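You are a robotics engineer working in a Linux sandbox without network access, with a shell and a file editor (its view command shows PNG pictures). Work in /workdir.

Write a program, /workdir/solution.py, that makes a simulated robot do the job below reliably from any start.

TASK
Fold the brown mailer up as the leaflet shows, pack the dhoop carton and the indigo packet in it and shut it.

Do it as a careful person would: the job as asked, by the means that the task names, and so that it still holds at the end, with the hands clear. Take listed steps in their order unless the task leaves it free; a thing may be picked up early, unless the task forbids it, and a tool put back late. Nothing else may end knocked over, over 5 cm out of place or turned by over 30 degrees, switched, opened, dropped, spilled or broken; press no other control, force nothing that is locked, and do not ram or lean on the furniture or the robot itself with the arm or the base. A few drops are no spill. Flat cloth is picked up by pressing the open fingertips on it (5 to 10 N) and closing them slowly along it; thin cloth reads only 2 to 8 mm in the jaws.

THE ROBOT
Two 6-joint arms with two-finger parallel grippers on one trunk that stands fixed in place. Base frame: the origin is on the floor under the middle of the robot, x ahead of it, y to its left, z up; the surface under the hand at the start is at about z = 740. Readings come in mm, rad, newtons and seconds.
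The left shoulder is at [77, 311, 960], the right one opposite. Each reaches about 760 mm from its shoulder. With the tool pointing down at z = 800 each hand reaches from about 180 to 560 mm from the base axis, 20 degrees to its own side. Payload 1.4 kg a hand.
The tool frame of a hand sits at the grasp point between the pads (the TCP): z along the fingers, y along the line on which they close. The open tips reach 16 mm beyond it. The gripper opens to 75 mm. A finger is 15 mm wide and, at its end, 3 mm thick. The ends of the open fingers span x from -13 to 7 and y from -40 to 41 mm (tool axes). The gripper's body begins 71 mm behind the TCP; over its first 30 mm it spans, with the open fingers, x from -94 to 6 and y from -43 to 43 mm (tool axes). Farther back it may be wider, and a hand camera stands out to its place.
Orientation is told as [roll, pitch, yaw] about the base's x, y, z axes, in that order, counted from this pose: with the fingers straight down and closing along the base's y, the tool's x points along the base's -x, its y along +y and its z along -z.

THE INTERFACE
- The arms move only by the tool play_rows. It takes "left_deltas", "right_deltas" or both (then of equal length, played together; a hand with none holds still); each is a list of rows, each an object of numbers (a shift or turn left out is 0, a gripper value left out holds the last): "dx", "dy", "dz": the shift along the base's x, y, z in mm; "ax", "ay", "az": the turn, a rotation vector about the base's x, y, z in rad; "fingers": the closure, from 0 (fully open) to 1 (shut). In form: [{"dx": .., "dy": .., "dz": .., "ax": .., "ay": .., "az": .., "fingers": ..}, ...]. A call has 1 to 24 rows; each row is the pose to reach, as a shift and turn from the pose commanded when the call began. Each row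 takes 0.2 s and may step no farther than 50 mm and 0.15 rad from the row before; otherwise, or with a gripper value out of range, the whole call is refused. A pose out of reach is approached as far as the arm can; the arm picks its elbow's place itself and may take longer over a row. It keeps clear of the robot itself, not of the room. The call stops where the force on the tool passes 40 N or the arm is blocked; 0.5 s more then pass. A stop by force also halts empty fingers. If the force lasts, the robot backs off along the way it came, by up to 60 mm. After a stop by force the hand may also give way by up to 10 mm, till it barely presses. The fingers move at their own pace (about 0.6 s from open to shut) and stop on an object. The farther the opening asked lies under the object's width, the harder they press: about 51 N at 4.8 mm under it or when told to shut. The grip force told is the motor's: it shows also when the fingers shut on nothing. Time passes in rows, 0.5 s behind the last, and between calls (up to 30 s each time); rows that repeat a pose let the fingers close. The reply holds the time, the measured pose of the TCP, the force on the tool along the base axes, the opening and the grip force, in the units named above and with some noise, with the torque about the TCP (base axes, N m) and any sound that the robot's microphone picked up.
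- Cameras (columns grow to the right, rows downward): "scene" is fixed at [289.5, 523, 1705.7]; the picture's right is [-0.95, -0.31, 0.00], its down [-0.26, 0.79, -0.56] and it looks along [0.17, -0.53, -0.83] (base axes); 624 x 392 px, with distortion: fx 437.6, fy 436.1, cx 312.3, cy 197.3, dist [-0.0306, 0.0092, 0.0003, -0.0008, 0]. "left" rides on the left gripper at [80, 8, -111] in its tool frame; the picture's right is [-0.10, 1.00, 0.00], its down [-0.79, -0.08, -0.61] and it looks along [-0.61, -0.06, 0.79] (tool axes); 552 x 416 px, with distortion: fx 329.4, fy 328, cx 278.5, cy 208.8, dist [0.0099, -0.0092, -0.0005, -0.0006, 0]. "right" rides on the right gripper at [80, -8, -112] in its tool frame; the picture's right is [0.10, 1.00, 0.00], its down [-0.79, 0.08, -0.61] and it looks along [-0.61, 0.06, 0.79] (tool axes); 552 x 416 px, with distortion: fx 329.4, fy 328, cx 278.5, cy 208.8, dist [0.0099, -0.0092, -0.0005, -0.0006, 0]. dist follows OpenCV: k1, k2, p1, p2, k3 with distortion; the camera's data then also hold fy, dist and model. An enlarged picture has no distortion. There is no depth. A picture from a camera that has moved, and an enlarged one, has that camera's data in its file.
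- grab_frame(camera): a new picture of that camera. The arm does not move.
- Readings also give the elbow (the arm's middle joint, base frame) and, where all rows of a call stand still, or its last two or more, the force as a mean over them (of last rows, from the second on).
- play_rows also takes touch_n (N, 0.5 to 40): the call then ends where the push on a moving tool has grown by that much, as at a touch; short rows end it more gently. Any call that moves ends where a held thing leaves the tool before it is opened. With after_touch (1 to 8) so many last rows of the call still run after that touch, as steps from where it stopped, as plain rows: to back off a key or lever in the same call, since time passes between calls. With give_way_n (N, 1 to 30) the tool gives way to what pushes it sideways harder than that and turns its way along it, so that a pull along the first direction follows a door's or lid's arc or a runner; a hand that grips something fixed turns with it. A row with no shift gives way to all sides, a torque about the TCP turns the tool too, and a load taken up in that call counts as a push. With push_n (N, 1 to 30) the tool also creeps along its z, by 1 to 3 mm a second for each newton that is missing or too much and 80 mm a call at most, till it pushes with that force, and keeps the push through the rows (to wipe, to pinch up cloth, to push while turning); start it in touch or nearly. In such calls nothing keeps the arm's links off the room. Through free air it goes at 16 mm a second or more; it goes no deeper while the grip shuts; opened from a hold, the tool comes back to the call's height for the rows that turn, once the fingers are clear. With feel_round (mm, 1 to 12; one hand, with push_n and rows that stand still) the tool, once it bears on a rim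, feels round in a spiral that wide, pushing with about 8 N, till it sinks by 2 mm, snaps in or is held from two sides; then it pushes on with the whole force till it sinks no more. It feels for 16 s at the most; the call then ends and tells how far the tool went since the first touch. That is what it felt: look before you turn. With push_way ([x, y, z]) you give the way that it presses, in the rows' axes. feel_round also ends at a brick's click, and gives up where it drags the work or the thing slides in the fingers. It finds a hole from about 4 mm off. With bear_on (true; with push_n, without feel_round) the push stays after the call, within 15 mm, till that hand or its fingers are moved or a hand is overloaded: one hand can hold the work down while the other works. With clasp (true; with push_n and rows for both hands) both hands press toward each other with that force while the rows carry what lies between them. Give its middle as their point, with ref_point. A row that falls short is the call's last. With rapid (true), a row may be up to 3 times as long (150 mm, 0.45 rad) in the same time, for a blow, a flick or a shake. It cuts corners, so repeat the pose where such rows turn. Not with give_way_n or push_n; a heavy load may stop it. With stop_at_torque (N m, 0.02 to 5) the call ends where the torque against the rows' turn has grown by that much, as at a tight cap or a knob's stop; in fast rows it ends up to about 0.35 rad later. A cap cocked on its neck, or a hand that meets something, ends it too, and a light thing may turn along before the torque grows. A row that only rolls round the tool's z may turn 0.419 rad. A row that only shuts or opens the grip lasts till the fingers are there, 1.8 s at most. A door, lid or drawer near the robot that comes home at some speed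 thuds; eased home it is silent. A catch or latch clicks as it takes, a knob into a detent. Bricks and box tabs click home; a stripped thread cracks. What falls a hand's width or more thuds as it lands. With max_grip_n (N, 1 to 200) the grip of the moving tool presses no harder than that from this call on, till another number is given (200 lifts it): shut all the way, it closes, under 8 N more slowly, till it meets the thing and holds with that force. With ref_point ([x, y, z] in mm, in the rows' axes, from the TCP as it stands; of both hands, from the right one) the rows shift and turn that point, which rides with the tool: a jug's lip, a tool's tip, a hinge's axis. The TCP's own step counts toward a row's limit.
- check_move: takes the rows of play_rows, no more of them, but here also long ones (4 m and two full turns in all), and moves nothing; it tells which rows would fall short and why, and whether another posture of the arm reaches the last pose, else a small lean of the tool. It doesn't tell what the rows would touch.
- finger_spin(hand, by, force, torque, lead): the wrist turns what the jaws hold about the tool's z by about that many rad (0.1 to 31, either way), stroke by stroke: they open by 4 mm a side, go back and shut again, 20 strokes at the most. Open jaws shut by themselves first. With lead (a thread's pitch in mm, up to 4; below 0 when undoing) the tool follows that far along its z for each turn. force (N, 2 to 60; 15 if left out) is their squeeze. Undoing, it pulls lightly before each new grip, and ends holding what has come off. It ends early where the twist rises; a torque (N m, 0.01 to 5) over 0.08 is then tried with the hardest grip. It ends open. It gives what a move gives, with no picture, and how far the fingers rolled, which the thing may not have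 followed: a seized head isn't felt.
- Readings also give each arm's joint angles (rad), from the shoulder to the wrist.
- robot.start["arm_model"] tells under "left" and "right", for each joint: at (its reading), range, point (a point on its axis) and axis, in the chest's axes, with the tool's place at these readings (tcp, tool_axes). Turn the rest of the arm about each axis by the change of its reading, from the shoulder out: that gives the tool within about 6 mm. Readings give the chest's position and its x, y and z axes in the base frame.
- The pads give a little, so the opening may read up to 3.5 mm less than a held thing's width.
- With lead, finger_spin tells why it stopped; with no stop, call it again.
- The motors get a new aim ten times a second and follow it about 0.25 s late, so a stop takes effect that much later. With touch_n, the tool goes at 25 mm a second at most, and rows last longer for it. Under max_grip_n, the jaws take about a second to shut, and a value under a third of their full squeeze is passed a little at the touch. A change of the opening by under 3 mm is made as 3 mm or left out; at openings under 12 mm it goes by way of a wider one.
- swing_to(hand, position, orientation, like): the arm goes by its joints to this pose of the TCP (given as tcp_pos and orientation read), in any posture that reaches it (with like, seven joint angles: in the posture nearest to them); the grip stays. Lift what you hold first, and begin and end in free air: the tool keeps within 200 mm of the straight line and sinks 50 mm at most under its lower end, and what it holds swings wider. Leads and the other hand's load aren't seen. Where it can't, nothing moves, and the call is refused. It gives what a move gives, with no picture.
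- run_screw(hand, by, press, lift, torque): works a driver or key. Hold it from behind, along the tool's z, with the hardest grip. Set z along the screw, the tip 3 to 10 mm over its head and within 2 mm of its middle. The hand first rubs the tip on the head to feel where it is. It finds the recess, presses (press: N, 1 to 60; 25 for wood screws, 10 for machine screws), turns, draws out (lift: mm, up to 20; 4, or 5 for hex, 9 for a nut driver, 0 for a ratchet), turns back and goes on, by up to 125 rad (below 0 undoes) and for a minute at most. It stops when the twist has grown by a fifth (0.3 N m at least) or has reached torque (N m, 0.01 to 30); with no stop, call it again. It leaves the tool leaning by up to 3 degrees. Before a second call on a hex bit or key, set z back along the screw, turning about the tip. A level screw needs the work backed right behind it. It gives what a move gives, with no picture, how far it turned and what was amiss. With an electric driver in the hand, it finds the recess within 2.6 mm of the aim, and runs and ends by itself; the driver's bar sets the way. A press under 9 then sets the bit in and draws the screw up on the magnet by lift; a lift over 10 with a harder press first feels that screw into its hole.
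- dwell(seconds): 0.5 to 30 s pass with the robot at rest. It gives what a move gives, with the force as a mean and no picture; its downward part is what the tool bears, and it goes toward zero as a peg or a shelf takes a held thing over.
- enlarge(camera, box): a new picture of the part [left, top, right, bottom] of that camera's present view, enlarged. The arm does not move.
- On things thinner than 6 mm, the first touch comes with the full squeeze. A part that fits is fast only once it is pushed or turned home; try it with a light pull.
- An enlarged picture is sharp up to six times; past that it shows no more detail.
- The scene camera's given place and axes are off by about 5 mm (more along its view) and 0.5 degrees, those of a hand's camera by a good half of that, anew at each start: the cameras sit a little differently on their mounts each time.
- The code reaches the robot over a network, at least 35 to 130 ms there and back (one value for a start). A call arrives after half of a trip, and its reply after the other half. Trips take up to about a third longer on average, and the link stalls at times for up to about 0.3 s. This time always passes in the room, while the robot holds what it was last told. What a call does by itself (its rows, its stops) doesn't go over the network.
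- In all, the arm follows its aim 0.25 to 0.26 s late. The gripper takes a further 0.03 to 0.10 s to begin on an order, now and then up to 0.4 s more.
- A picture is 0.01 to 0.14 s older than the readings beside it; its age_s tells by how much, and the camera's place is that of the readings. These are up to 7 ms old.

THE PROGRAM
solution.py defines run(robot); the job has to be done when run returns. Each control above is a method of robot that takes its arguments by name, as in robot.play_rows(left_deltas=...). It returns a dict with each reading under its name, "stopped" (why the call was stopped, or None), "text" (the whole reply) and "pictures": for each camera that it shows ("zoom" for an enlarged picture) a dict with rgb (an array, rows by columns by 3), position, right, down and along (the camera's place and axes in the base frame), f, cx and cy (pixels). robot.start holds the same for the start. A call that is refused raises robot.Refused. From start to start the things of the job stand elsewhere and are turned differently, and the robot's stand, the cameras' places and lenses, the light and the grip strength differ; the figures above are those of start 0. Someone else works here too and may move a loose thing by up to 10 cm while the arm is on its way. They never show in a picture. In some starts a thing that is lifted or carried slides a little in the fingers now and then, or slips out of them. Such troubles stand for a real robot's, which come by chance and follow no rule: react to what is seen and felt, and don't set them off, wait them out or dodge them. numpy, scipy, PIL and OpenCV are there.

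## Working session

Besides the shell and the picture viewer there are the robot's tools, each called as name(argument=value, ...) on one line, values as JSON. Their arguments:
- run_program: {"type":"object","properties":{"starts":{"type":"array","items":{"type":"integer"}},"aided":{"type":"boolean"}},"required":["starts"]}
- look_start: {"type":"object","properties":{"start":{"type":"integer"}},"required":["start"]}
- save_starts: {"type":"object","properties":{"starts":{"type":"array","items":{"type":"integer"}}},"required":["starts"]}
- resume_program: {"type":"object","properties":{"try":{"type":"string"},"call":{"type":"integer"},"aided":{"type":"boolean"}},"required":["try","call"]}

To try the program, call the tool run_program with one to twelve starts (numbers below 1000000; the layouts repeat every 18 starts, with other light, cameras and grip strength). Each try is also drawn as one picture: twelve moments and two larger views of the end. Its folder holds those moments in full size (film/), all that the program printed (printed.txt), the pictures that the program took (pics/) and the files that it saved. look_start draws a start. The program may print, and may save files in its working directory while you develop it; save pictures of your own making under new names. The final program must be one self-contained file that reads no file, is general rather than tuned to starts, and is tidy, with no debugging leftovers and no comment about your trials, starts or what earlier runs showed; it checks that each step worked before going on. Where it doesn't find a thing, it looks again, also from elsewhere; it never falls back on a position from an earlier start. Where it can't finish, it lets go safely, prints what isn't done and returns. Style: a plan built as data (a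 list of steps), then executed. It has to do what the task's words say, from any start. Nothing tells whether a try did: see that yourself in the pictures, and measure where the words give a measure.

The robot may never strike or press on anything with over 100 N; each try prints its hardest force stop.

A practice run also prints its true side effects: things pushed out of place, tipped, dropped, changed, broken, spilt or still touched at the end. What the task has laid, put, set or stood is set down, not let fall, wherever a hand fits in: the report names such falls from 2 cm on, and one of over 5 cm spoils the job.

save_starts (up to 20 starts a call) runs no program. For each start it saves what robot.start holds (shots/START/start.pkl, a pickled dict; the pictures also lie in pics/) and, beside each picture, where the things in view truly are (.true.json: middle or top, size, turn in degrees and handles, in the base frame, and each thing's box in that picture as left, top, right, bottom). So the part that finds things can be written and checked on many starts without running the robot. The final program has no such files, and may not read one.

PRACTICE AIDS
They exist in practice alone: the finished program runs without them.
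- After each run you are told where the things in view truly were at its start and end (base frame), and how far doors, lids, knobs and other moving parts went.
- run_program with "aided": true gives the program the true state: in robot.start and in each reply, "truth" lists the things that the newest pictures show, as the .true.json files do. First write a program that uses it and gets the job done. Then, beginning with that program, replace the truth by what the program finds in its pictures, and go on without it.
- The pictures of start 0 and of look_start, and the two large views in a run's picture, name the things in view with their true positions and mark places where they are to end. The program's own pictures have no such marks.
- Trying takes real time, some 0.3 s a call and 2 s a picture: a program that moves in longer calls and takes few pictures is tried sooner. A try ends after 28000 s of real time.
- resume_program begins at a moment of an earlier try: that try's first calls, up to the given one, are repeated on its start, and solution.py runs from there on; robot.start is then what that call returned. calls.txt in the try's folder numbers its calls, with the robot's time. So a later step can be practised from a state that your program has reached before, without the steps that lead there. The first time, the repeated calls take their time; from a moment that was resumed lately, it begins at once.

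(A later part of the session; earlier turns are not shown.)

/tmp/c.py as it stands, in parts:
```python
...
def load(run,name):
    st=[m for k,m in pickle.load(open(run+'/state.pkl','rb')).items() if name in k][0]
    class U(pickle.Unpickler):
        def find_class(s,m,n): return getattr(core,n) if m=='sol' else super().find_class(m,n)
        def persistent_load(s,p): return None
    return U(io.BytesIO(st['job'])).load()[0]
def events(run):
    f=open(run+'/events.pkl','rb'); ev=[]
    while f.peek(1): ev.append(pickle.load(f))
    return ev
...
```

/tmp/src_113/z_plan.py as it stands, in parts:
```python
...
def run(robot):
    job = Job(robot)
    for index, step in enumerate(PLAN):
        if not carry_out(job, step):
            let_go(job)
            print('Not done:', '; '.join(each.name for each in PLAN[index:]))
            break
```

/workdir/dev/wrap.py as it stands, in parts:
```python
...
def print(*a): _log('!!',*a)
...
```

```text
truly, parts that move: brown mailer left inner wall turns from 90 (shut) to 0 (open) degrees: 0 at the start, 0 to 108 on the way, 90.7 at the end; brown mailer left wall top turns from 90 (shut) to 0 (open) degrees: 0 at the start, -1.1 to 97.5 on the way, 88.7 at the end; brown mailer left outer wall turns from 90 (shut) to 0 (open) degrees: -0 at the start, -5.6 to 91.1 on the way, 89.6 at the end; brown mailer left front ear turns from 90 (shut) to 0 (open) degrees: -0 at the start, -5.2 to 145.3 on the way, 89.5 at the end; brown mailer left back ear turns from 90 (shut) to 0 (open) degrees: 0 at the start, -13.4 to 145.1 on the way, 89.5 at the end; brown mailer front wall turns from 90 (shut) to 0 (open) degrees: 0 at the start, -1.3 to 138.5 on the way, 89.3 at the end; brown mailer back wall turns from 90 (shut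) to 0 (open) degrees: -0 at the start, -0.3 to 142.5 on the way, 91.1 at the end; brown mailer right front ear turns from 90 (shut) to 0 (open) degrees: -0 at the start, -5.2 to 145.3 on the way, 89.5 at the end

start 112: the program ran to its end; ended at 809 s after 392 calls; force stops 0; side effects: none; picture: runs/113_start112/film.png
truly, at the start (base frame, mm): brown mailer middle [353.0, 71.0, 741.0], turned -109.0 degrees; dhoop carton middle [475.0, 373.0, 749.0], turned -53.0 degrees; brown mailer inside top [357.0, 70.0, 743.0], turned -109.0 degrees; indigo packet middle [353.0, -294.0, 751.0], turned -130.0 degrees; brown mailer right front ear middle [233.0, -9.0, 741.0], turned to -0.0 degrees (shut 90.0, open 0.0); brown mailer right outer wall middle [312.0, -48.0, 741.0], turned to -0.0 degrees (shut 90.0, open 0.0); brown mailer right wall top middle [301.0, -82.0, 741.0], turned to 0.0 degrees (shut 90.0, open 0.0); brown mailer right inner wall middle [289.0, -115.0, 741.0], turned to 0.0 degrees (shut 90.0, open 0.0); brown mailer right back ear middle [399.0, -66.0, 741.0], turned to 0.0 degrees (shut 90.0, open 0.0); brown mailer front wall middle [269.0, 100.0, 741.0], turned to 0.0 degrees (shut 90.0, open 0.0); brown mailer left front ear middle [307.0, 208.0, 741.0], turned to -0.0 degrees (shut 90.0, open 0.0); brown mailer back wall middle [437.0, 42.0, 741.0], turned to -0.0 degrees (shut 90.0, open 0.0); brown mailer left outer wall middle [394.0, 190.0, 741.0], turned to -0.0 degrees (shut 90.0, open 0.0); brown mailer left wall top middle [406.0, 224.0, 741.0], turned to 0.0 degrees (shut 90.0, open 0.0); brown mailer right lid wing middle [486.0, -86.0, 741.0], turned to 0.0 degrees (shut 90.0, open 0.0); brown mailer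 left inner wall middle [417.0, 258.0, 741.0], turned to 0.0 degrees (shut 90.0, open 0.0)
truly, at the end (base frame, mm): brown mailer middle [450.0, -5.0, 741.0], turned -82.0 degrees; brown mailer left wall top middle [438.0, 85.0, 807.0], turned to 88.4 degrees (shut 90.0, open 0.0); brown mailer right wall top middle [462.0, -94.0, 807.0], turned to 89.3 degrees (shut 90.0, open 0.0); brown mailer left lid wing middle [441.0, 71.0, 781.0], turned to 103.3 degrees (shut 90.0, open 0.0); brown mailer left inner wall middle [438.0, 81.0, 775.0], turned to 91.0 degrees (shut 90.0, open 0.0); brown mailer left outer wall middle [437.0, 88.0, 774.0], turned to 89.6 degrees (shut 90.0, open 0.0); brown mailer right lid wing middle [461.0, -80.0, 781.0], turned to 103.1 degrees (shut 90.0, open 0.0); brown mailer lid middle [450.0, -5.0, 804.0], turned to 91.3 degrees (shut 90.0, open 0.0); brown mailer left front ear middle [406.0, 80.0, 773.0], turned to 89.5 degrees (shut 90.0, open 0.0); brown mailer right front ear middle [431.0, -98.0, 773.0], turned to 89.5 degrees (shut 90.0, open 0.0); brown mailer right inner wall middle [462.0, -90.0, 775.0], turned to 90.1 degrees (shut 90.0, open 0.0); brown mailer right outer wall middle [463.0, -97.0, 774.0], turned to 89.6 degrees (shut 90.0, open 0.0); brown mailer front wall middle [393.0, -12.0, 774.0], turned to 89.3 degrees (shut 90.0, open 0.0); brown mailer tuck flap middle [396.0, -12.0, 773.0], turned to 88.3 degrees (shut 90.0, open 0.0); brown mailer back wall middle [505.0, 3.0, 774.0], turned to 91.1 degrees (shut 90.0, open 0.0); mailer leaflet middle [780.0, -1.0, 873.0], turned -90.0 degrees
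truly, parts that move: brown mailer right front ear turns from 90 (shut) to 0 (open) degrees: -0 at the start, -6.6 to 145.6 on the way, 89.5 at the end; brown mailer right outer wall turns from 90 (shut) to 0 (open) degrees: -0 at the start, -4.2 to 90.5 on the way, 89.6 at the end; brown mailer right wall top turns from 90 (shut) to 0 (open) degrees: 0 at the start, 0 to 95.9 on the way, 89.3 at the end; brown mailer right inner wall turns from 90 (shut) to 0 (open) degrees: 0 at the start, 0 to 106.5 on the way, 90.1 at the end; brown mailer right back ear turns from 90 (shut) to 0 (open) degrees: 0 at the start, -5.7 to 144.6 on the way, 89.5 at the end; brown mailer front wall turns from 90 (shut) to 0 (open) degrees: 0 at the start, -1.4 to 139.3 on the way, 89.3 at the end; brown mailer left front ear turns from 90 (shut) to 0 (open) degrees: -0 at the start, -6.6 to 145.6 on the way, 89.5 at the end; brown mailer back wall turns from 90 (shut) to 0 (open) degrees: -0 at the start, -0.1 to 144.1 on the way, 91.1 at the end

start 113: the program ran to its end; ended at 839 s after 410 calls; force stops 0; side effects: none; picture: runs/113_start113/film.png
truly, at the start (base frame, mm): brown mailer middle [393.0, 37.0, 741.0], turned -84.0 degrees; dhoop carton middle [391.0, 367.0, 749.0], turned 173.0 degrees; brown mailer inside top [397.0, 38.0, 743.0], turned -84.0 degrees; indigo packet middle [427.0, -303.0, 751.0], turned -109.0 degrees; brown mailer right front ear middle [317.0, -86.0, 741.0], turned to -0.0 degrees (shut 90.0, open 0.0); brown mailer right outer wall middle [406.0, -88.0, 741.0], turned to -0.0 degrees (shut 90.0, open 0.0); brown mailer right wall top middle [409.0, -124.0, 741.0], turned to 0.0 degrees (shut 90.0, open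 0.0); brown mailer right inner wall middle [413.0, -159.0, 741.0], turned to 0.0 degrees (shut 90.0, open 0.0); brown mailer left front ear middle [294.0, 143.0, 741.0], turned to -0.0 degrees (shut 90.0, open 0.0); brown mailer front wall middle [304.0, 28.0, 741.0], turned to 0.0 degrees (shut 90.0, open 0.0); brown mailer left outer wall middle [380.0, 162.0, 741.0], turned to -0.0 degrees (shut 90.0, open 0.0); brown mailer left wall top middle [376.0, 198.0, 741.0], turned to 0.0 degrees (shut 90.0, open 0.0); brown mailer left inner wall middle [372.0, 233.0, 741.0], turned to 0.0 degrees (shut 90.0, open 0.0); brown mailer right back ear middle [492.0, -68.0, 741.0], turned to 0.0 degrees (shut 90.0, open 0.0); brown mailer left back ear middle [468.0, 161.0, 741.0], turned to 0.0 degrees (shut 90.0, open 0.0); brown mailer back wall middle [481.0, 46.0, 741.0], turned to -0.0 degrees (shut 90.0, open 0.0)
truly, at the end (base frame, mm): brown mailer middle [451.0, -7.0, 741.0], turned -84.0 degrees; brown mailer left wall top middle [442.0, 83.0, 807.0], turned to 88.4 degrees (shut 90.0, open 0.0); brown mailer right wall top middle [461.0, -97.0, 807.0], turned to 88.9 degrees (shut 90.0, open 0.0); brown mailer left lid wing middle [444.0, 69.0, 781.0], turned to 103.3 degrees (shut 90.0, open 0.0); brown mailer left outer wall middle [441.0, 86.0, 774.0], turned to 89.6 degrees (shut 90.0, open 0.0); brown mailer left inner wall middle [442.0, 79.0, 775.0], turned to 91.0 degrees (shut 90.0, open 0.0); brown mailer right lid wing middle [461.0, -83.0, 781.0], turned to 103.1 degrees (shut 90.0, open 0.0); brown mailer left front ear middle [410.0, 79.0, 773.0], turned to 89.5 degrees (shut 90.0, open 0.0); brown mailer lid middle [452.0, -7.0, 804.0], turned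 to 91.3 degrees (shut 90.0, open 0.0); brown mailer right front ear middle [429.0, -100.0, 773.0], turned to 89.5 degrees (shut 90.0, open 0.0); brown mailer right inner wall middle [461.0, -93.0, 775.0], turned to 90.4 degrees (shut 90.0, open 0.0); brown mailer right outer wall middle [461.0, -100.0, 774.0], turned to 89.6 degrees (shut 90.0, open 0.0); brown mailer front wall middle [395.0, -13.0, 774.0], turned to 89.3 degrees (shut 90.0, open 0.0); brown mailer tuck flap middle [398.0, -13.0, 773.0], turned to 88.3 degrees (shut 90.0, open 0.0); brown mailer back wall middle [507.0, -1.0, 774.0], turned to 91.1 degrees (shut 90.0, open 0.0); mailer leaflet middle [780.0, 82.0, 873.0], turned -85.0 degrees
truly, parts that move: brown mailer right front ear turns from 90 (shut) to 0 (open) degrees: -0 at the start, -6.7 to 145.4 on the way, 89.5 at the end; brown mailer right outer wall turns from 90 (shut) to 0 (open) degrees: -0 at the start, -5.3 to 90.4 on the way, 89.6 at the end; brown mailer right wall top turns from 90 (shut) to 0 (open) degrees: 0 at the start, -0.1 to 93.1 on the way, 88.9 at the end; brown mailer right inner wall turns from 90 (shut) to 0 (open) degrees: 0 at the start, 0 to 106.8 on the way, 90.4 at the end; brown mailer left front ear turns from 90 (shut) to 0 (open) degrees: -0 at the start, -6.7 to 144.7 on the way, 89.5 at the end; brown mailer front wall turns from 90 (shut) to 0 (open) degrees: 0 at the start, -1.2 to 139.6 on the way, 89.3 at the end; brown mailer left outer wall turns from 90 (shut) to 0 (open) degrees: -0 at the start, -5.3 to 90.7 on the way, 89.6 at the end; brown mailer left wall top turns from 90 (shut) to 0 (open) degrees: 0 at the start, -0.5 to 95 on the way, 88.4 at the end

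start 118: the program ran to its end; ended at 834 s after 419 calls; force stops 0; side effects: none; picture: runs/113_start118/film.png
truly, at the start (base frame, mm): brown mailer middle [333.0, -95.0, 741.0], turned -120.0 degrees; dhoop carton middle [526.0, 168.0, 749.0], turned -130.0 degrees; brown mailer inside top [337.0, -97.0, 743.0], turned -120.0 degrees; indigo packet middle [453.0, -432.0, 751.0], turned 76.0 degrees; brown mailer right back ear middle [352.0, -239.0, 741.0], turned to 0.0 degrees (shut 90.0, open 0.0); brown mailer right wall top middle [252.0, -236.0, 741.0], turned to 0.0 degrees (shut 90.0, open 0.0); brown mailer right inner wall middle [235.0, -266.0, 741.0], turned to 0.0 degrees (shut 90.0, open 0.0); brown mailer right outer wall middle [270.0, -205.0, 741.0], turned to -0.0 degrees (shut 90.0, open 0.0); brown mailer right lid wing middle [433.0, -276.0, 741.0], turned to 0.0 degrees (shut 90.0, open 0.0); brown mailer back wall middle [411.0, -140.0, 741.0], turned to -0.0 degrees (shut 90.0, open 0.0); brown mailer right front ear middle [200.0, -151.0, 741.0], turned to -0.0 degrees (shut 90.0, open 0.0); brown mailer lid middle [486.0, -184.0, 741.0], turned to -0.0 degrees (shut 90.0, open 0.0); brown mailer tuck flap middle [559.0, -226.0, 741.0], turned to -0.0 degrees (shut 90.0, open 0.0); brown mailer front wall middle [257.0, -51.0, 741.0], turned to 0.0 degrees (shut 90.0, open 0.0); brown mailer left back ear middle [467.0, -40.0, 741.0], turned to 0.0 degrees (shut 90.0, open 0.0); brown mailer left lid wing middle [539.0, -92.0, 741.0], turned to 0.0 degrees (shut 90.0, open 0.0)
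truly, at the end (base frame, mm): brown mailer middle [456.0, -3.0, 741.0], turned -83.0 degrees; brown mailer left wall top middle [445.0, 87.0, 807.0], turned to 82.9 degrees (shut 90.0, open 0.0); brown mailer right wall top middle [468.0, -92.0, 807.0], turned to 89.1 degrees (shut 90.0, open 0.0); brown mailer left lid wing middle [448.0, 73.0, 781.0], turned to 103.3 degrees (shut 90.0, open 0.0); brown mailer right lid wing middle [467.0, -78.0, 781.0], turned to 103.1 degrees (shut 90.0, open 0.0); brown mailer right front ear middle [436.0, -96.0, 773.0], turned to 89.5 degrees (shut 90.0, open 0.0); brown mailer lid middle [457.0, -3.0, 804.0], turned to 91.3 degrees (shut 90.0, open 0.0); brown mailer left inner wall middle [446.0, 83.0, 775.0], turned to 96.4 degrees (shut 90.0, open 0.0); brown mailer left outer wall middle [445.0, 90.0, 774.0], turned to 89.6 degrees (shut 90.0, open 0.0); brown mailer right inner wall middle [467.0, -88.0, 775.0], turned to 90.3 degrees (shut 90.0, open 0.0); brown mailer right outer wall middle [468.0, -95.0, 774.0], turned to 89.6 degrees (shut 90.0, open 0.0); brown mailer left front ear middle [414.0, 83.0, 773.0], turned to 89.5 degrees (shut 90.0, open 0.0); brown mailer front wall middle [400.0, -10.0, 774.0], turned to 89.2 degrees (shut 90.0, open 0.0); brown mailer tuck flap middle [403.0, -9.0, 773.0], turned to 88.3 degrees (shut 90.0, open 0.0); brown mailer back wall middle [512.0, 4.0, 774.0], turned to 91.1 degrees (shut 90.0, open 0.0); mailer leaflet middle [772.0, -6.0, 873.0], turned -90.0 degrees
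truly, parts that move: brown mailer right back ear turns from 90 (shut) to 0 (open) degrees: 0 at the start, -3.6 to 144.6 on the way, 89.5 at the end; brown mailer right wall top turns from 90 (shut) to 0 (open) degrees: 0 at the start, -0.7 to 90.4 on the way, 89.1 at the end; brown mailer right inner wall turns from 90 (shut) to 0 (open) degrees: 0 at the start, 0 to 107.4 on the way, 90.3 at the end; brown mailer right outer wall turns from 90 (shut) to 0 (open) degrees: -0 at the start, -4.5 to 90.4 on the way, 89.6 at the end; brown mailer right lid wing turns from 90 (shut) to 0 (open) degrees: 0 at the start, -2.3 to 172 on the way, 103.1 at the end; brown mailer back wall turns from 90 (shut) to 0 (open) degrees: -0 at the start, -0 to 144 on the way, 91.1 at the end; brown mailer right front ear turns from 90 (shut) to 0 (open) degrees: -0 at the start, -6.7 to 145.5 on the way, 89.5 at the end; brown mailer lid turns from 90 (shut) to 0 (open) degrees: -0 at the start, -73.3 to 91.3 on the way, 91.3 at the end

start 119: the program ran to its end; ended at 815 s after 404 calls; force stops 0; side effects: none; picture: runs/113_start119/film.png
truly, at the start (base frame, mm): brown mailer middle [275.0, -99.0, 741.0], turned -75.0 degrees; dhoop carton middle [391.0, 204.0, 749.0], turned -109.0 degrees; brown mailer inside top [278.0, -98.0, 743.0], turned -75.0 degrees; indigo packet middle [533.0, -332.0, 751.0], turned 0.0 degrees; brown mailer left outer wall middle [241.0, 22.0, 741.0], turned to -0.0 degrees (shut 90.0, open 0.0); brown mailer left wall top middle [232.0, 57.0, 741.0], turned to 0.0 degrees (shut 90.0, open 0.0); brown mailer left back ear middle [329.0, 35.0, 741.0], turned to 0.0 degrees (shut 90.0, open 0.0); brown mailer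 left inner wall middle [222.0, 91.0, 741.0], turned to 0.0 degrees (shut 90.0, open 0.0); brown mailer left front ear middle [160.0, -11.0, 741.0], turned to -0.0 degrees (shut 90.0, open 0.0); brown mailer back wall middle [361.0, -75.0, 741.0], turned to -0.0 degrees (shut 90.0, open 0.0); brown mailer left lid wing middle [417.0, 50.0, 741.0], turned to 0.0 degrees (shut 90.0, open 0.0); brown mailer front wall middle [189.0, -123.0, 741.0], turned to 0.0 degrees (shut 90.0, open 0.0); brown mailer lid middle [445.0, -52.0, 741.0], turned to -0.0 degrees (shut 90.0, open 0.0); brown mailer right back ear middle [389.0, -187.0, 741.0], turned to 0.0 degrees (shut 90.0, open 0.0); brown mailer right outer wall middle [308.0, -221.0, 741.0], turned to -0.0 degrees (shut 90.0, open 0.0); brown mailer right inner wall middle [327.0, -289.0, 741.0], turned to 0.0 degrees (shut 90.0, open 0.0)
truly, at the end (base frame, mm): brown mailer middle [454.0, -5.0, 741.0], turned -83.0 degrees; brown mailer left wall top middle [443.0, 85.0, 807.0], turned to 79.1 degrees (shut 90.0, open 0.0); brown mailer right wall top middle [465.0, -94.0, 807.0], turned to 88.8 degrees (shut 90.0, open 0.0); brown mailer left lid wing middle [446.0, 71.0, 781.0], turned to 103.3 degrees (shut 90.0, open 0.0); brown mailer right lid wing middle [464.0, -81.0, 781.0], turned to 103.1 degrees (shut 90.0, open 0.0); brown mailer lid middle [454.0, -5.0, 804.0], turned to 91.3 degrees (shut 90.0, open 0.0); brown mailer left inner wall middle [443.0, 81.0, 776.0], turned to 100.2 degrees (shut 90.0, open 0.0); brown mailer right front ear middle [433.0, -98.0, 773.0], turned to 89.5 degrees (shut 90.0, open 0.0); brown mailer left outer wall middle [443.0, 88.0, 774.0], turned to 89.7 degrees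 (shut 90.0, open 0.0); brown mailer right inner wall middle [464.0, -91.0, 775.0], turned to 90.5 degrees (shut 90.0, open 0.0); brown mailer left front ear middle [411.0, 81.0, 773.0], turned to 89.5 degrees (shut 90.0, open 0.0); brown mailer right outer wall middle [465.0, -98.0, 774.0], turned to 89.6 degrees (shut 90.0, open 0.0); brown mailer front wall middle [397.0, -12.0, 774.0], turned to 89.3 degrees (shut 90.0, open 0.0); brown mailer tuck flap middle [400.0, -11.0, 773.0], turned to 88.3 degrees (shut 90.0, open 0.0); brown mailer back wall middle [509.0, 2.0, 774.0], turned to 91.1 degrees (shut 90.0, open 0.0); mailer leaflet middle [714.0, -17.0, 873.0], turned -82.0 degrees
truly, parts that move: brown mailer left outer wall turns from 90 (shut) to 0 (open) degrees: -0 at the start, -5.4 to 90.4 on the way, 89.7 at the end; brown mailer left wall top turns from 90 (shut) to 0 (open) degrees: 0 at the start, 0 to 84.7 on the way, 79.1 at the end; brown mailer left back ear turns from 90 (shut) to 0 (open) degrees: 0 at the start, -19.4 to 144.9 on the way, 89.5 at the end; brown mailer left inner wall turns from 90 (shut) to 0 (open) degrees: 0 at the start, 0 to 111.3 on the way, 100.2 at the end; brown mailer left front ear turns from 90 (shut) to 0 (open) degrees: -0 at the start, -6 to 145.1 on the way, 89.5 at the end; brown mailer back wall turns from 90 (shut) to 0 (open) degrees: -0 at the start, -0 to 144.8 on the way, 91.1 at the end; brown mailer left lid wing turns from 90 (shut) to 0 (open) degrees: 0 at the start, -1.7 to 172 on the way, 103.3 at the end; brown mailer front wall turns from 90 (shut) to 0 (open) degrees: 0 at the start, -1.5 to 138.9 on the way, 89.3 at the end

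start 121: the program ran to its end; ended at 804 s after 400 calls; force stops 1, the hardest at 40 N; side effects: none; picture: runs/113_start121/film.png
truly, at the start (base frame, mm): brown mailer middle [398.0, 63.0, 741.0], turned -79.0 degrees; dhoop carton middle [610.0, 297.0, 749.0], turned -57.0 degrees; brown mailer inside top [402.0, 63.0, 743.0], turned -79.0 degrees; indigo packet middle [539.0, -246.0, 751.0], turned -125.0 degrees; brown mailer right front ear middle [335.0, -67.0, 741.0], turned to -0.0 degrees (shut 90.0, open 0.0); brown mailer right outer wall middle [423.0, -61.0, 741.0], turned to -0.0 degrees (shut 90.0, open 0.0); brown mailer right wall top middle [430.0, -96.0, 741.0], turned to 0.0 degrees (shut 90.0, open 0.0); brown mailer right inner wall middle [437.0, -131.0, 741.0], turned to 0.0 degrees (shut 90.0, open 0.0); brown mailer front wall middle [311.0, 45.0, 741.0], turned to 0.0 degrees (shut 90.0, open 0.0); brown mailer right back ear middle [507.0, -33.0, 741.0], turned to 0.0 degrees (shut 90.0, open 0.0); brown mailer back wall middle [486.0, 80.0, 741.0], turned to -0.0 degrees (shut 90.0, open 0.0); brown mailer left front ear middle [290.0, 158.0, 741.0], turned to -0.0 degrees (shut 90.0, open 0.0); brown mailer right lid wing middle [593.0, -6.0, 741.0], turned to 0.0 degrees (shut 90.0, open 0.0); brown mailer left outer wall middle [374.0, 186.0, 741.0], turned to -0.0 degrees (shut 90.0, open 0.0); brown mailer left inner wall middle [360.0, 256.0, 741.0], turned to 0.0 degrees (shut 90.0, open 0.0); brown mailer lid middle [571.0, 97.0, 741.0], turned to -0.0 degrees (shut 90.0, open 0.0)
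truly, at the end (base frame, mm): brown mailer middle [444.0, -7.0, 741.0], turned -84.0 degrees; brown mailer left wall top middle [435.0, 83.0, 807.0], turned to 88.3 degrees (shut 90.0, open 0.0); brown mailer right wall top middle [453.0, -97.0, 807.0], turned to 88.5 degrees (shut 90.0, open 0.0); brown mailer left lid wing middle [438.0, 69.0, 781.0], turned to 103.3 degrees (shut 90.0, open 0.0); brown mailer right lid wing middle [453.0, -83.0, 781.0], turned to 103.1 degrees (shut 90.0, open 0.0); brown mailer lid middle [444.0, -7.0, 804.0], turned to 91.5 degrees (shut 90.0, open 0.0); brown mailer right front ear middle [421.0, -100.0, 773.0], turned to 89.5 degrees (shut 90.0, open 0.0); brown mailer left inner wall middle [435.0, 79.0, 775.0], turned to 91.1 degrees (shut 90.0, open 0.0); brown mailer left outer wall middle [435.0, 86.0, 774.0], turned to 89.6 degrees (shut 90.0, open 0.0); brown mailer right inner wall middle [452.0, -93.0, 775.0], turned to 90.8 degrees (shut 90.0, open 0.0); brown mailer left front ear middle [403.0, 80.0, 773.0], turned to 89.5 degrees (shut 90.0, open 0.0); brown mailer right outer wall middle [453.0, -100.0, 774.0], turned to 89.6 degrees (shut 90.0, open 0.0); brown mailer front wall middle [387.0, -12.0, 774.0], turned to 89.3 degrees (shut 90.0, open 0.0); brown mailer tuck flap middle [390.0, -12.0, 773.0], turned to 88.1 degrees (shut 90.0, open 0.0); brown mailer back wall middle [500.0, -1.0, 774.0], turned to 90.9 degrees (shut 90.0, open 0.0); mailer leaflet middle [820.0, 130.0, 873.0], turned -85.0 degrees
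truly, parts that move: brown mailer right front ear turns from 90 (shut) to 0 (open) degrees: -0 at the start, -6.7 to 145.2 on the way, 89.5 at the end; brown mailer right outer wall turns from 90 (shut) to 0 (open) degrees: -0 at the start, -5.4 to 90.4 on the way, 89.6 at the end; brown mailer right wall top turns from 90 (shut) to 0 (open) degrees: 0 at the start, -0.3 to 92.4 on the way, 88.5 at the end; brown mailer right inner wall turns from 90 (shut) to 0 (open) degrees: 0 at the start, 0 to 105.8 on the way, 90.8 at the end; brown mailer front wall turns from 90 (shut) to 0 (open) degrees: 0 at the start, -1.4 to 139.5 on the way, 89.3 at the end; brown mailer right back ear turns from 90 (shut) to 0 (open) degrees: 0 at the start, -7.1 to 144.5 on the way, 89.5 at the end; brown mailer back wall turns from 90 (shut) to 0 (open) degrees: -0 at the start, -0.1 to 144.6 on the way, 90.9 at the end; brown mailer left front ear turns from 90 (shut) to 0 (open) degrees: -0 at the start, -6.7 to 145.1 on the way, 89.5 at the end

start 122: the program ran to its end; ended at 797 s after 398 calls; force stops 0; side effects: none; picture: runs/113_start122/film.png
truly, at the start (base frame, mm): brown mailer middle [315.0, 0.0, 741.0], turned -69.0 degrees; dhoop carton middle [534.0, 259.0, 749.0], turned -6.0 degrees; brown mailer inside top [319.0, 1.0, 743.0], turned -69.0 degrees; indigo packet middle [491.0, -297.0, 751.0], turned -77.0 degrees; brown mailer left outer wall middle [270.0, 118.0, 741.0], turned to -0.0 degrees (shut 90.0, open 0.0); brown mailer left back ear middle [356.0, 139.0, 741.0], turned to 0.0 degrees (shut 90.0, open 0.0); brown mailer left wall top middle [257.0, 151.0, 741.0], turned to 0.0 degrees (shut 90.0, open 0.0);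 brown mailer back wall middle [399.0, 32.0, 741.0], turned to -0.0 degrees (shut 90.0, open 0.0); brown mailer left inner wall middle [245.0, 184.0, 741.0], turned to 0.0 degrees (shut 90.0, open 0.0); brown mailer left front ear middle [192.0, 76.0, 741.0], turned to -0.0 degrees (shut 90.0, open 0.0); brown mailer right front ear middle [275.0, -139.0, 741.0], turned to -0.0 degrees (shut 90.0, open 0.0); brown mailer right outer wall middle [360.0, -118.0, 741.0], turned to -0.0 degrees (shut 90.0, open 0.0); brown mailer left lid wing middle [442.0, 162.0, 741.0], turned to 0.0 degrees (shut 90.0, open 0.0); brown mailer right wall top middle [373.0, -151.0, 741.0], turned to 0.0 degrees (shut 90.0, open 0.0); brown mailer front wall middle [232.0, -32.0, 741.0], turned to 0.0 degrees (shut 90.0, open 0.0); brown mailer lid middle [480.0, 63.0, 741.0], turned to -0.0 degrees (shut 90.0, open 0.0)
truly, at the end (base frame, mm): brown mailer middle [451.0, -2.0, 741.0], turned -83.0 degrees; brown mailer left wall top middle [440.0, 88.0, 807.0], turned to 88.2 degrees (shut 90.0, open 0.0); brown mailer right wall top middle [463.0, -91.0, 807.0], turned to 89.3 degrees (shut 90.0, open 0.0); brown mailer left lid wing middle [443.0, 74.0, 781.0], turned to 103.3 degrees (shut 90.0, open 0.0); brown mailer right lid wing middle [462.0, -78.0, 781.0], turned to 103.1 degrees (shut 90.0, open 0.0); brown mailer lid middle [452.0, -2.0, 804.0], turned to 91.3 degrees (shut 90.0, open 0.0); brown mailer left outer wall middle [440.0, 91.0, 774.0], turned to 89.6 degrees (shut 90.0, open 0.0); brown mailer left inner wall middle [441.0, 84.0, 775.0], turned to 91.1 degrees (shut 90.0, open 0.0); brown mailer right front ear middle [431.0, -95.0, 773.0], turned to 89.5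 degrees (shut 90.0, open 0.0); brown mailer left front ear middle [409.0, 84.0, 773.0], turned to 89.5 degrees (shut 90.0, open 0.0); brown mailer right inner wall middle [462.0, -88.0, 775.0], turned to 90.0 degrees (shut 90.0, open 0.0); brown mailer right outer wall middle [463.0, -95.0, 774.0], turned to 89.6 degrees (shut 90.0, open 0.0); brown mailer front wall middle [395.0, -9.0, 774.0], turned to 89.3 degrees (shut 90.0, open 0.0); brown mailer tuck flap middle [398.0, -9.0, 773.0], turned to 88.3 degrees (shut 90.0, open 0.0); brown mailer back wall middle [507.0, 5.0, 774.0], turned to 91.1 degrees (shut 90.0, open 0.0); mailer leaflet middle [769.0, -29.0, 873.0], turned -89.0 degrees
truly, parts that move: brown mailer left outer wall turns from 90 (shut) to 0 (open) degrees: -0 at the start, -4.2 to 90.6 on the way, 89.6 at the end; brown mailer left back ear turns from 90 (shut) to 0 (open) degrees: 0 at the start, -14.9 to 144.7 on the way, 89.5 at the end; brown mailer left wall top turns from 90 (shut) to 0 (open) degrees: 0 at the start, -1.1 to 93.2 on the way, 88.2 at the end; brown mailer back wall turns from 90 (shut) to 0 (open) degrees: -0 at the start, -0 to 143.3 on the way, 91.1 at the end; brown mailer left inner wall turns from 90 (shut) to 0 (open) degrees: 0 at the start, 0 to 111.2 on the way, 91.1 at the end; brown mailer left front ear turns from 90 (shut) to 0 (open) degrees: -0 at the start, -6 to 145.1 on the way, 89.5 at the end; brown mailer right front ear turns from 90 (shut) to 0 (open) degrees: -0 at the start, -6 to 145.1 on the way, 89.5 at the end; brown mailer right outer wall turns from 90 (shut) to 0 (open) degrees: -0 at the start, -3.5 to 90.5 on the way, 89.6 at the end
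```

```bash
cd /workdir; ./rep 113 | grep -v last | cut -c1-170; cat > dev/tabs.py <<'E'
"""dev/tabs.py run... : the calls around the clicks"""
import sys,glob,pickle,numpy as np
for r in sys.argv[1:]:
    d=glob.glob('/workdir/runs/'+r+'*')[-1]; f=open(d+'/events.pkl','rb'); ev=[]
    while f.peek(1):
        c,k,v=pickle.load(f)
        if isinstance(v,dict) and 'text' in v: ev.append((c,v))
    cl=[i for i,(c,v) in enumerate(ev) if any('click' in l for l in v['text'].splitlines() if l.startswith('heard'))]
    print(r,[ev[i][0] for i in cl])
    i0=cl[0]
    for c,v in ev[i0-4:i0+7]:
        h='left'
        n=sum(l.count('click') for l in v['text'].splitlines() if l.startswith('heard'))
        print(' ',c,np.round(v[h+'_tcp_pos'],1).tolist(),np.round(v[h+'_ft_force']).astype(int).tolist(),'w',v[h+'_width'],'g%.0f'%v[h+'_grip_force'],'click'*n)
E
python3 dev/tabs.py 113_start119 113_start118 113_start112
```

```text
113_start106 shut the lid call 375 t=770 real 1681 end real 1829
113_start107 shut the lid call 414 t=865 real 1738 end real 1881
   @0 !! find the blank: the views of the blank do not agree
   @92 !! see that the indigo packet is out of the way: the fingers did not get down beside the indigo packet
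113_start108 shut the lid call 378 t=779 real 1656 end real 1791
113_start109 shut the lid call 364 t=737 real 1612 end real 1758
113_start110 shut the lid call 425 t=872 real 1832 end real 1989
   @52 !! see that the dhoop carton is out of the way: the left hand holds 0.0 mm
   @365 !! pack the indigo packet: the right hand holds 0.3 mm
113_start111 shut the lid call 373 t=760 real 1702 end real 1844
   @187 !! fold the left side wall: the left hand holds 0.0 mm
113_start112 shut the lid call 352 t=738 real 1588 end real 1727
113_start113 shut the lid call 372 t=772 real 1645 end real 1779
113_start118 shut the lid call 377 t=763 real 1698 end real 1842
113_start119 shut the lid call 364 t=747 real 1628 end real 1761
113_start121 shut the lid call 363 t=737 real 1632 end real 1767
113_start122 shut the lid call 358 t=728 real 1629 end real 1772
113_start119 [227, 272]
  223 [405.9, 39.6, 771.1] [0, -1, 0] w 8.4 g52 
  224 [406.0, 40.3, 771.1] [0, -1, 1] w 9.1 g8 
  225 [404.4, 39.2, 769.2] [-1, 1, 10] w 9.1 g8 
  226 [403.2, 37.3, 767.6] [-1, 4, 15] w 9.3 g6 
  227 [402.4, 36.5, 767.0] [-1, 6, 21] w 9.6 g7 clickclick
  228 [402.1, 35.6, 766.5] [-3, 9, 23] w 10.1 g5 
  229 [401.6, 35.0, 766.0] [-2, 13, 27] w 10.4 g7 
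  230 [405.9, 40.4, 770.4] [2, -2, 0] w 9.5 g2 
  231 [405.9, 40.4, 770.4] [2, -2, 0] w 9.5 g2 
  232 [405.9, 40.4, 770.4] [1, -2, 1] w 9.5 g2 
  233 [405.9, 40.5, 770.4] [0, -1, 0] w 9.5 g2 
113_start118 [241, 290]
  237 [413.9, 45.8, 774.4] [1, -1, -1] w 16.6 g0 
  238 [413.5, 45.8, 774.5] [1, 0, -1] w 8.3 g56 
  239 [413.7, 46.0, 774.4] [1, -1, 1] w 9.1 g6 
  240 [412.5, 45.8, 772.3] [0, 2, 7] w 9.3 g6 
  241 [411.3, 44.1, 771.1] [0, 5, 14] w 9.4 g8 clickclick
  242 [410.9, 43.2, 770.1] [-2, 8, 20] w 9.6 g8 
  243 [410.3, 42.8, 769.4] [-2, 10, 21] w 9.6 g8 
  244 [410.0, 42.2, 768.4] [-2, 12, 25] w 9.6 g8 
  245 [413.6, 46.6, 772.7] [0, -1, -1] w 9.3 g7 
  246 [413.6, 46.6, 772.7] [0, -1, 0] w 9.3 g7 
  247 [413.6, 46.6, 772.8] [1, -2, 1] w 9.3 g7 
113_start112 [227, 276]
  223 [371.1, 87.5, 776.3] [0, 1, 0] w 17.5 g0 
  224 [400.6, 90.6, 771.3] [0, 0, -1] w 17.5 g0 
  225 [401.2, 89.1, 771.5] [2, -1, -1] w 8.5 g50 
  226 [401.4, 89.4, 771.4] [2, 0, 0] w 9.2 g9 
  227 [400.5, 89.4, 769.5] [-1, 0, 8] w 9.4 g5 clickclick
  228 [398.9, 87.7, 767.5] [-1, 3, 15] w 9.4 g5 
  229 [398.3, 87.1, 765.8] [-1, 7, 19] w 9.5 g5 
  230 [398.0, 86.7, 765.5] [-2, 9, 22] w 9.5 g6 
  231 [397.2, 86.0, 764.6] [-2, 12, 27] w 9.9 g8 
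  232 [401.2, 90.0, 769.9] [2, -2, -3] w 9.4 g6 
  233 [401.2, 90.1, 769.9] [1, -2, -2] w 9.4 g5 
```

```bash
cd /workdir && cat b; cat dev/x7.py
```

```text
#!/usr/bin/env python3
"""./b [final] [runs/0xx:step words[@call]] [key=value ...] [+dev/x.py]  builds solution.py"""
import sys,glob,pickle,os,zlib,base64
os.chdir('/workdir'); src=''.join(open(f).read() for f in sorted(glob.glob('src/[a-z]_*.py'))).rstrip()+'\n'; opt={}; state=replay=None; extra=''
for a in sys.argv[1:]:
    if a[0]=='+': extra+=open(a[1:]).read()
    elif '=' in a: k,v=a.split('=',1); opt[k]=int(v) if v.isdigit() else v
    elif ':' in a:
        a,_,at=a.partition('@'); d,n=a.split(':'); d=glob.glob(d+'*')[0]; state=[m for k,m in pickle.load(open(d+'/state.pkl','rb')).items() if n in k][0]; call=state['calls']
        if at:
            ev=[]; f=open(d+'/events.pkl','rb')
            while f.peek(1): ev.append(pickle.load(f))
            ev=[e for e in ev if call<e[0]<=int(at)]; call=ev[-1][0]; replay=base64.b64encode(zlib.compress(pickle.dumps(ev))).decode()
        print('resume',d,call,state['name'])
if 'final' not in sys.argv: src+=f'OPT={opt!r}\nSTATE={state!r}\nREPLAY={replay!r}\n'+open('dev/wrap.py').read()+extra
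open('solution.py','w').write(src)
_press0=press_tabs_home
def press_tabs_home(job,side):
    _press0(job,side); raise _Stop
```

```bash
cd /workdir && cat dev/hooks.py 2>/dev/null | head -150; ls dev
```

```text
arm.py
blank.py
box.py
cal.py
cal2.py
cal3.py
clampfit.py
core.py
dry.py
dry2.py
dryitems.py
e1.py
e10.py
e11.py
e12.py
e13.py
e14.py
e15.py
e16.py
e17.py
e18.py
e19.py
e2.py
e3.py
e4.py
e5.py
e6.py
e7.py
e8.py
e9.py
ed.py
fitcol.py
g.py
geo.py
it.py
itreg.py
last_experiment.py
lib0.py
lib1.py
lk.py
mont.py
probe_arm.pkl
probe_body.pkl
recal.py
rect.py
scan.py
seq.py
settle.py
split.py
st.py
stop_on_trouble.py
tabs.py
wrap.py
x1.py
x2.py
x3.py
x4.py
x5.py
x6.py
x7.py
x8.py
```

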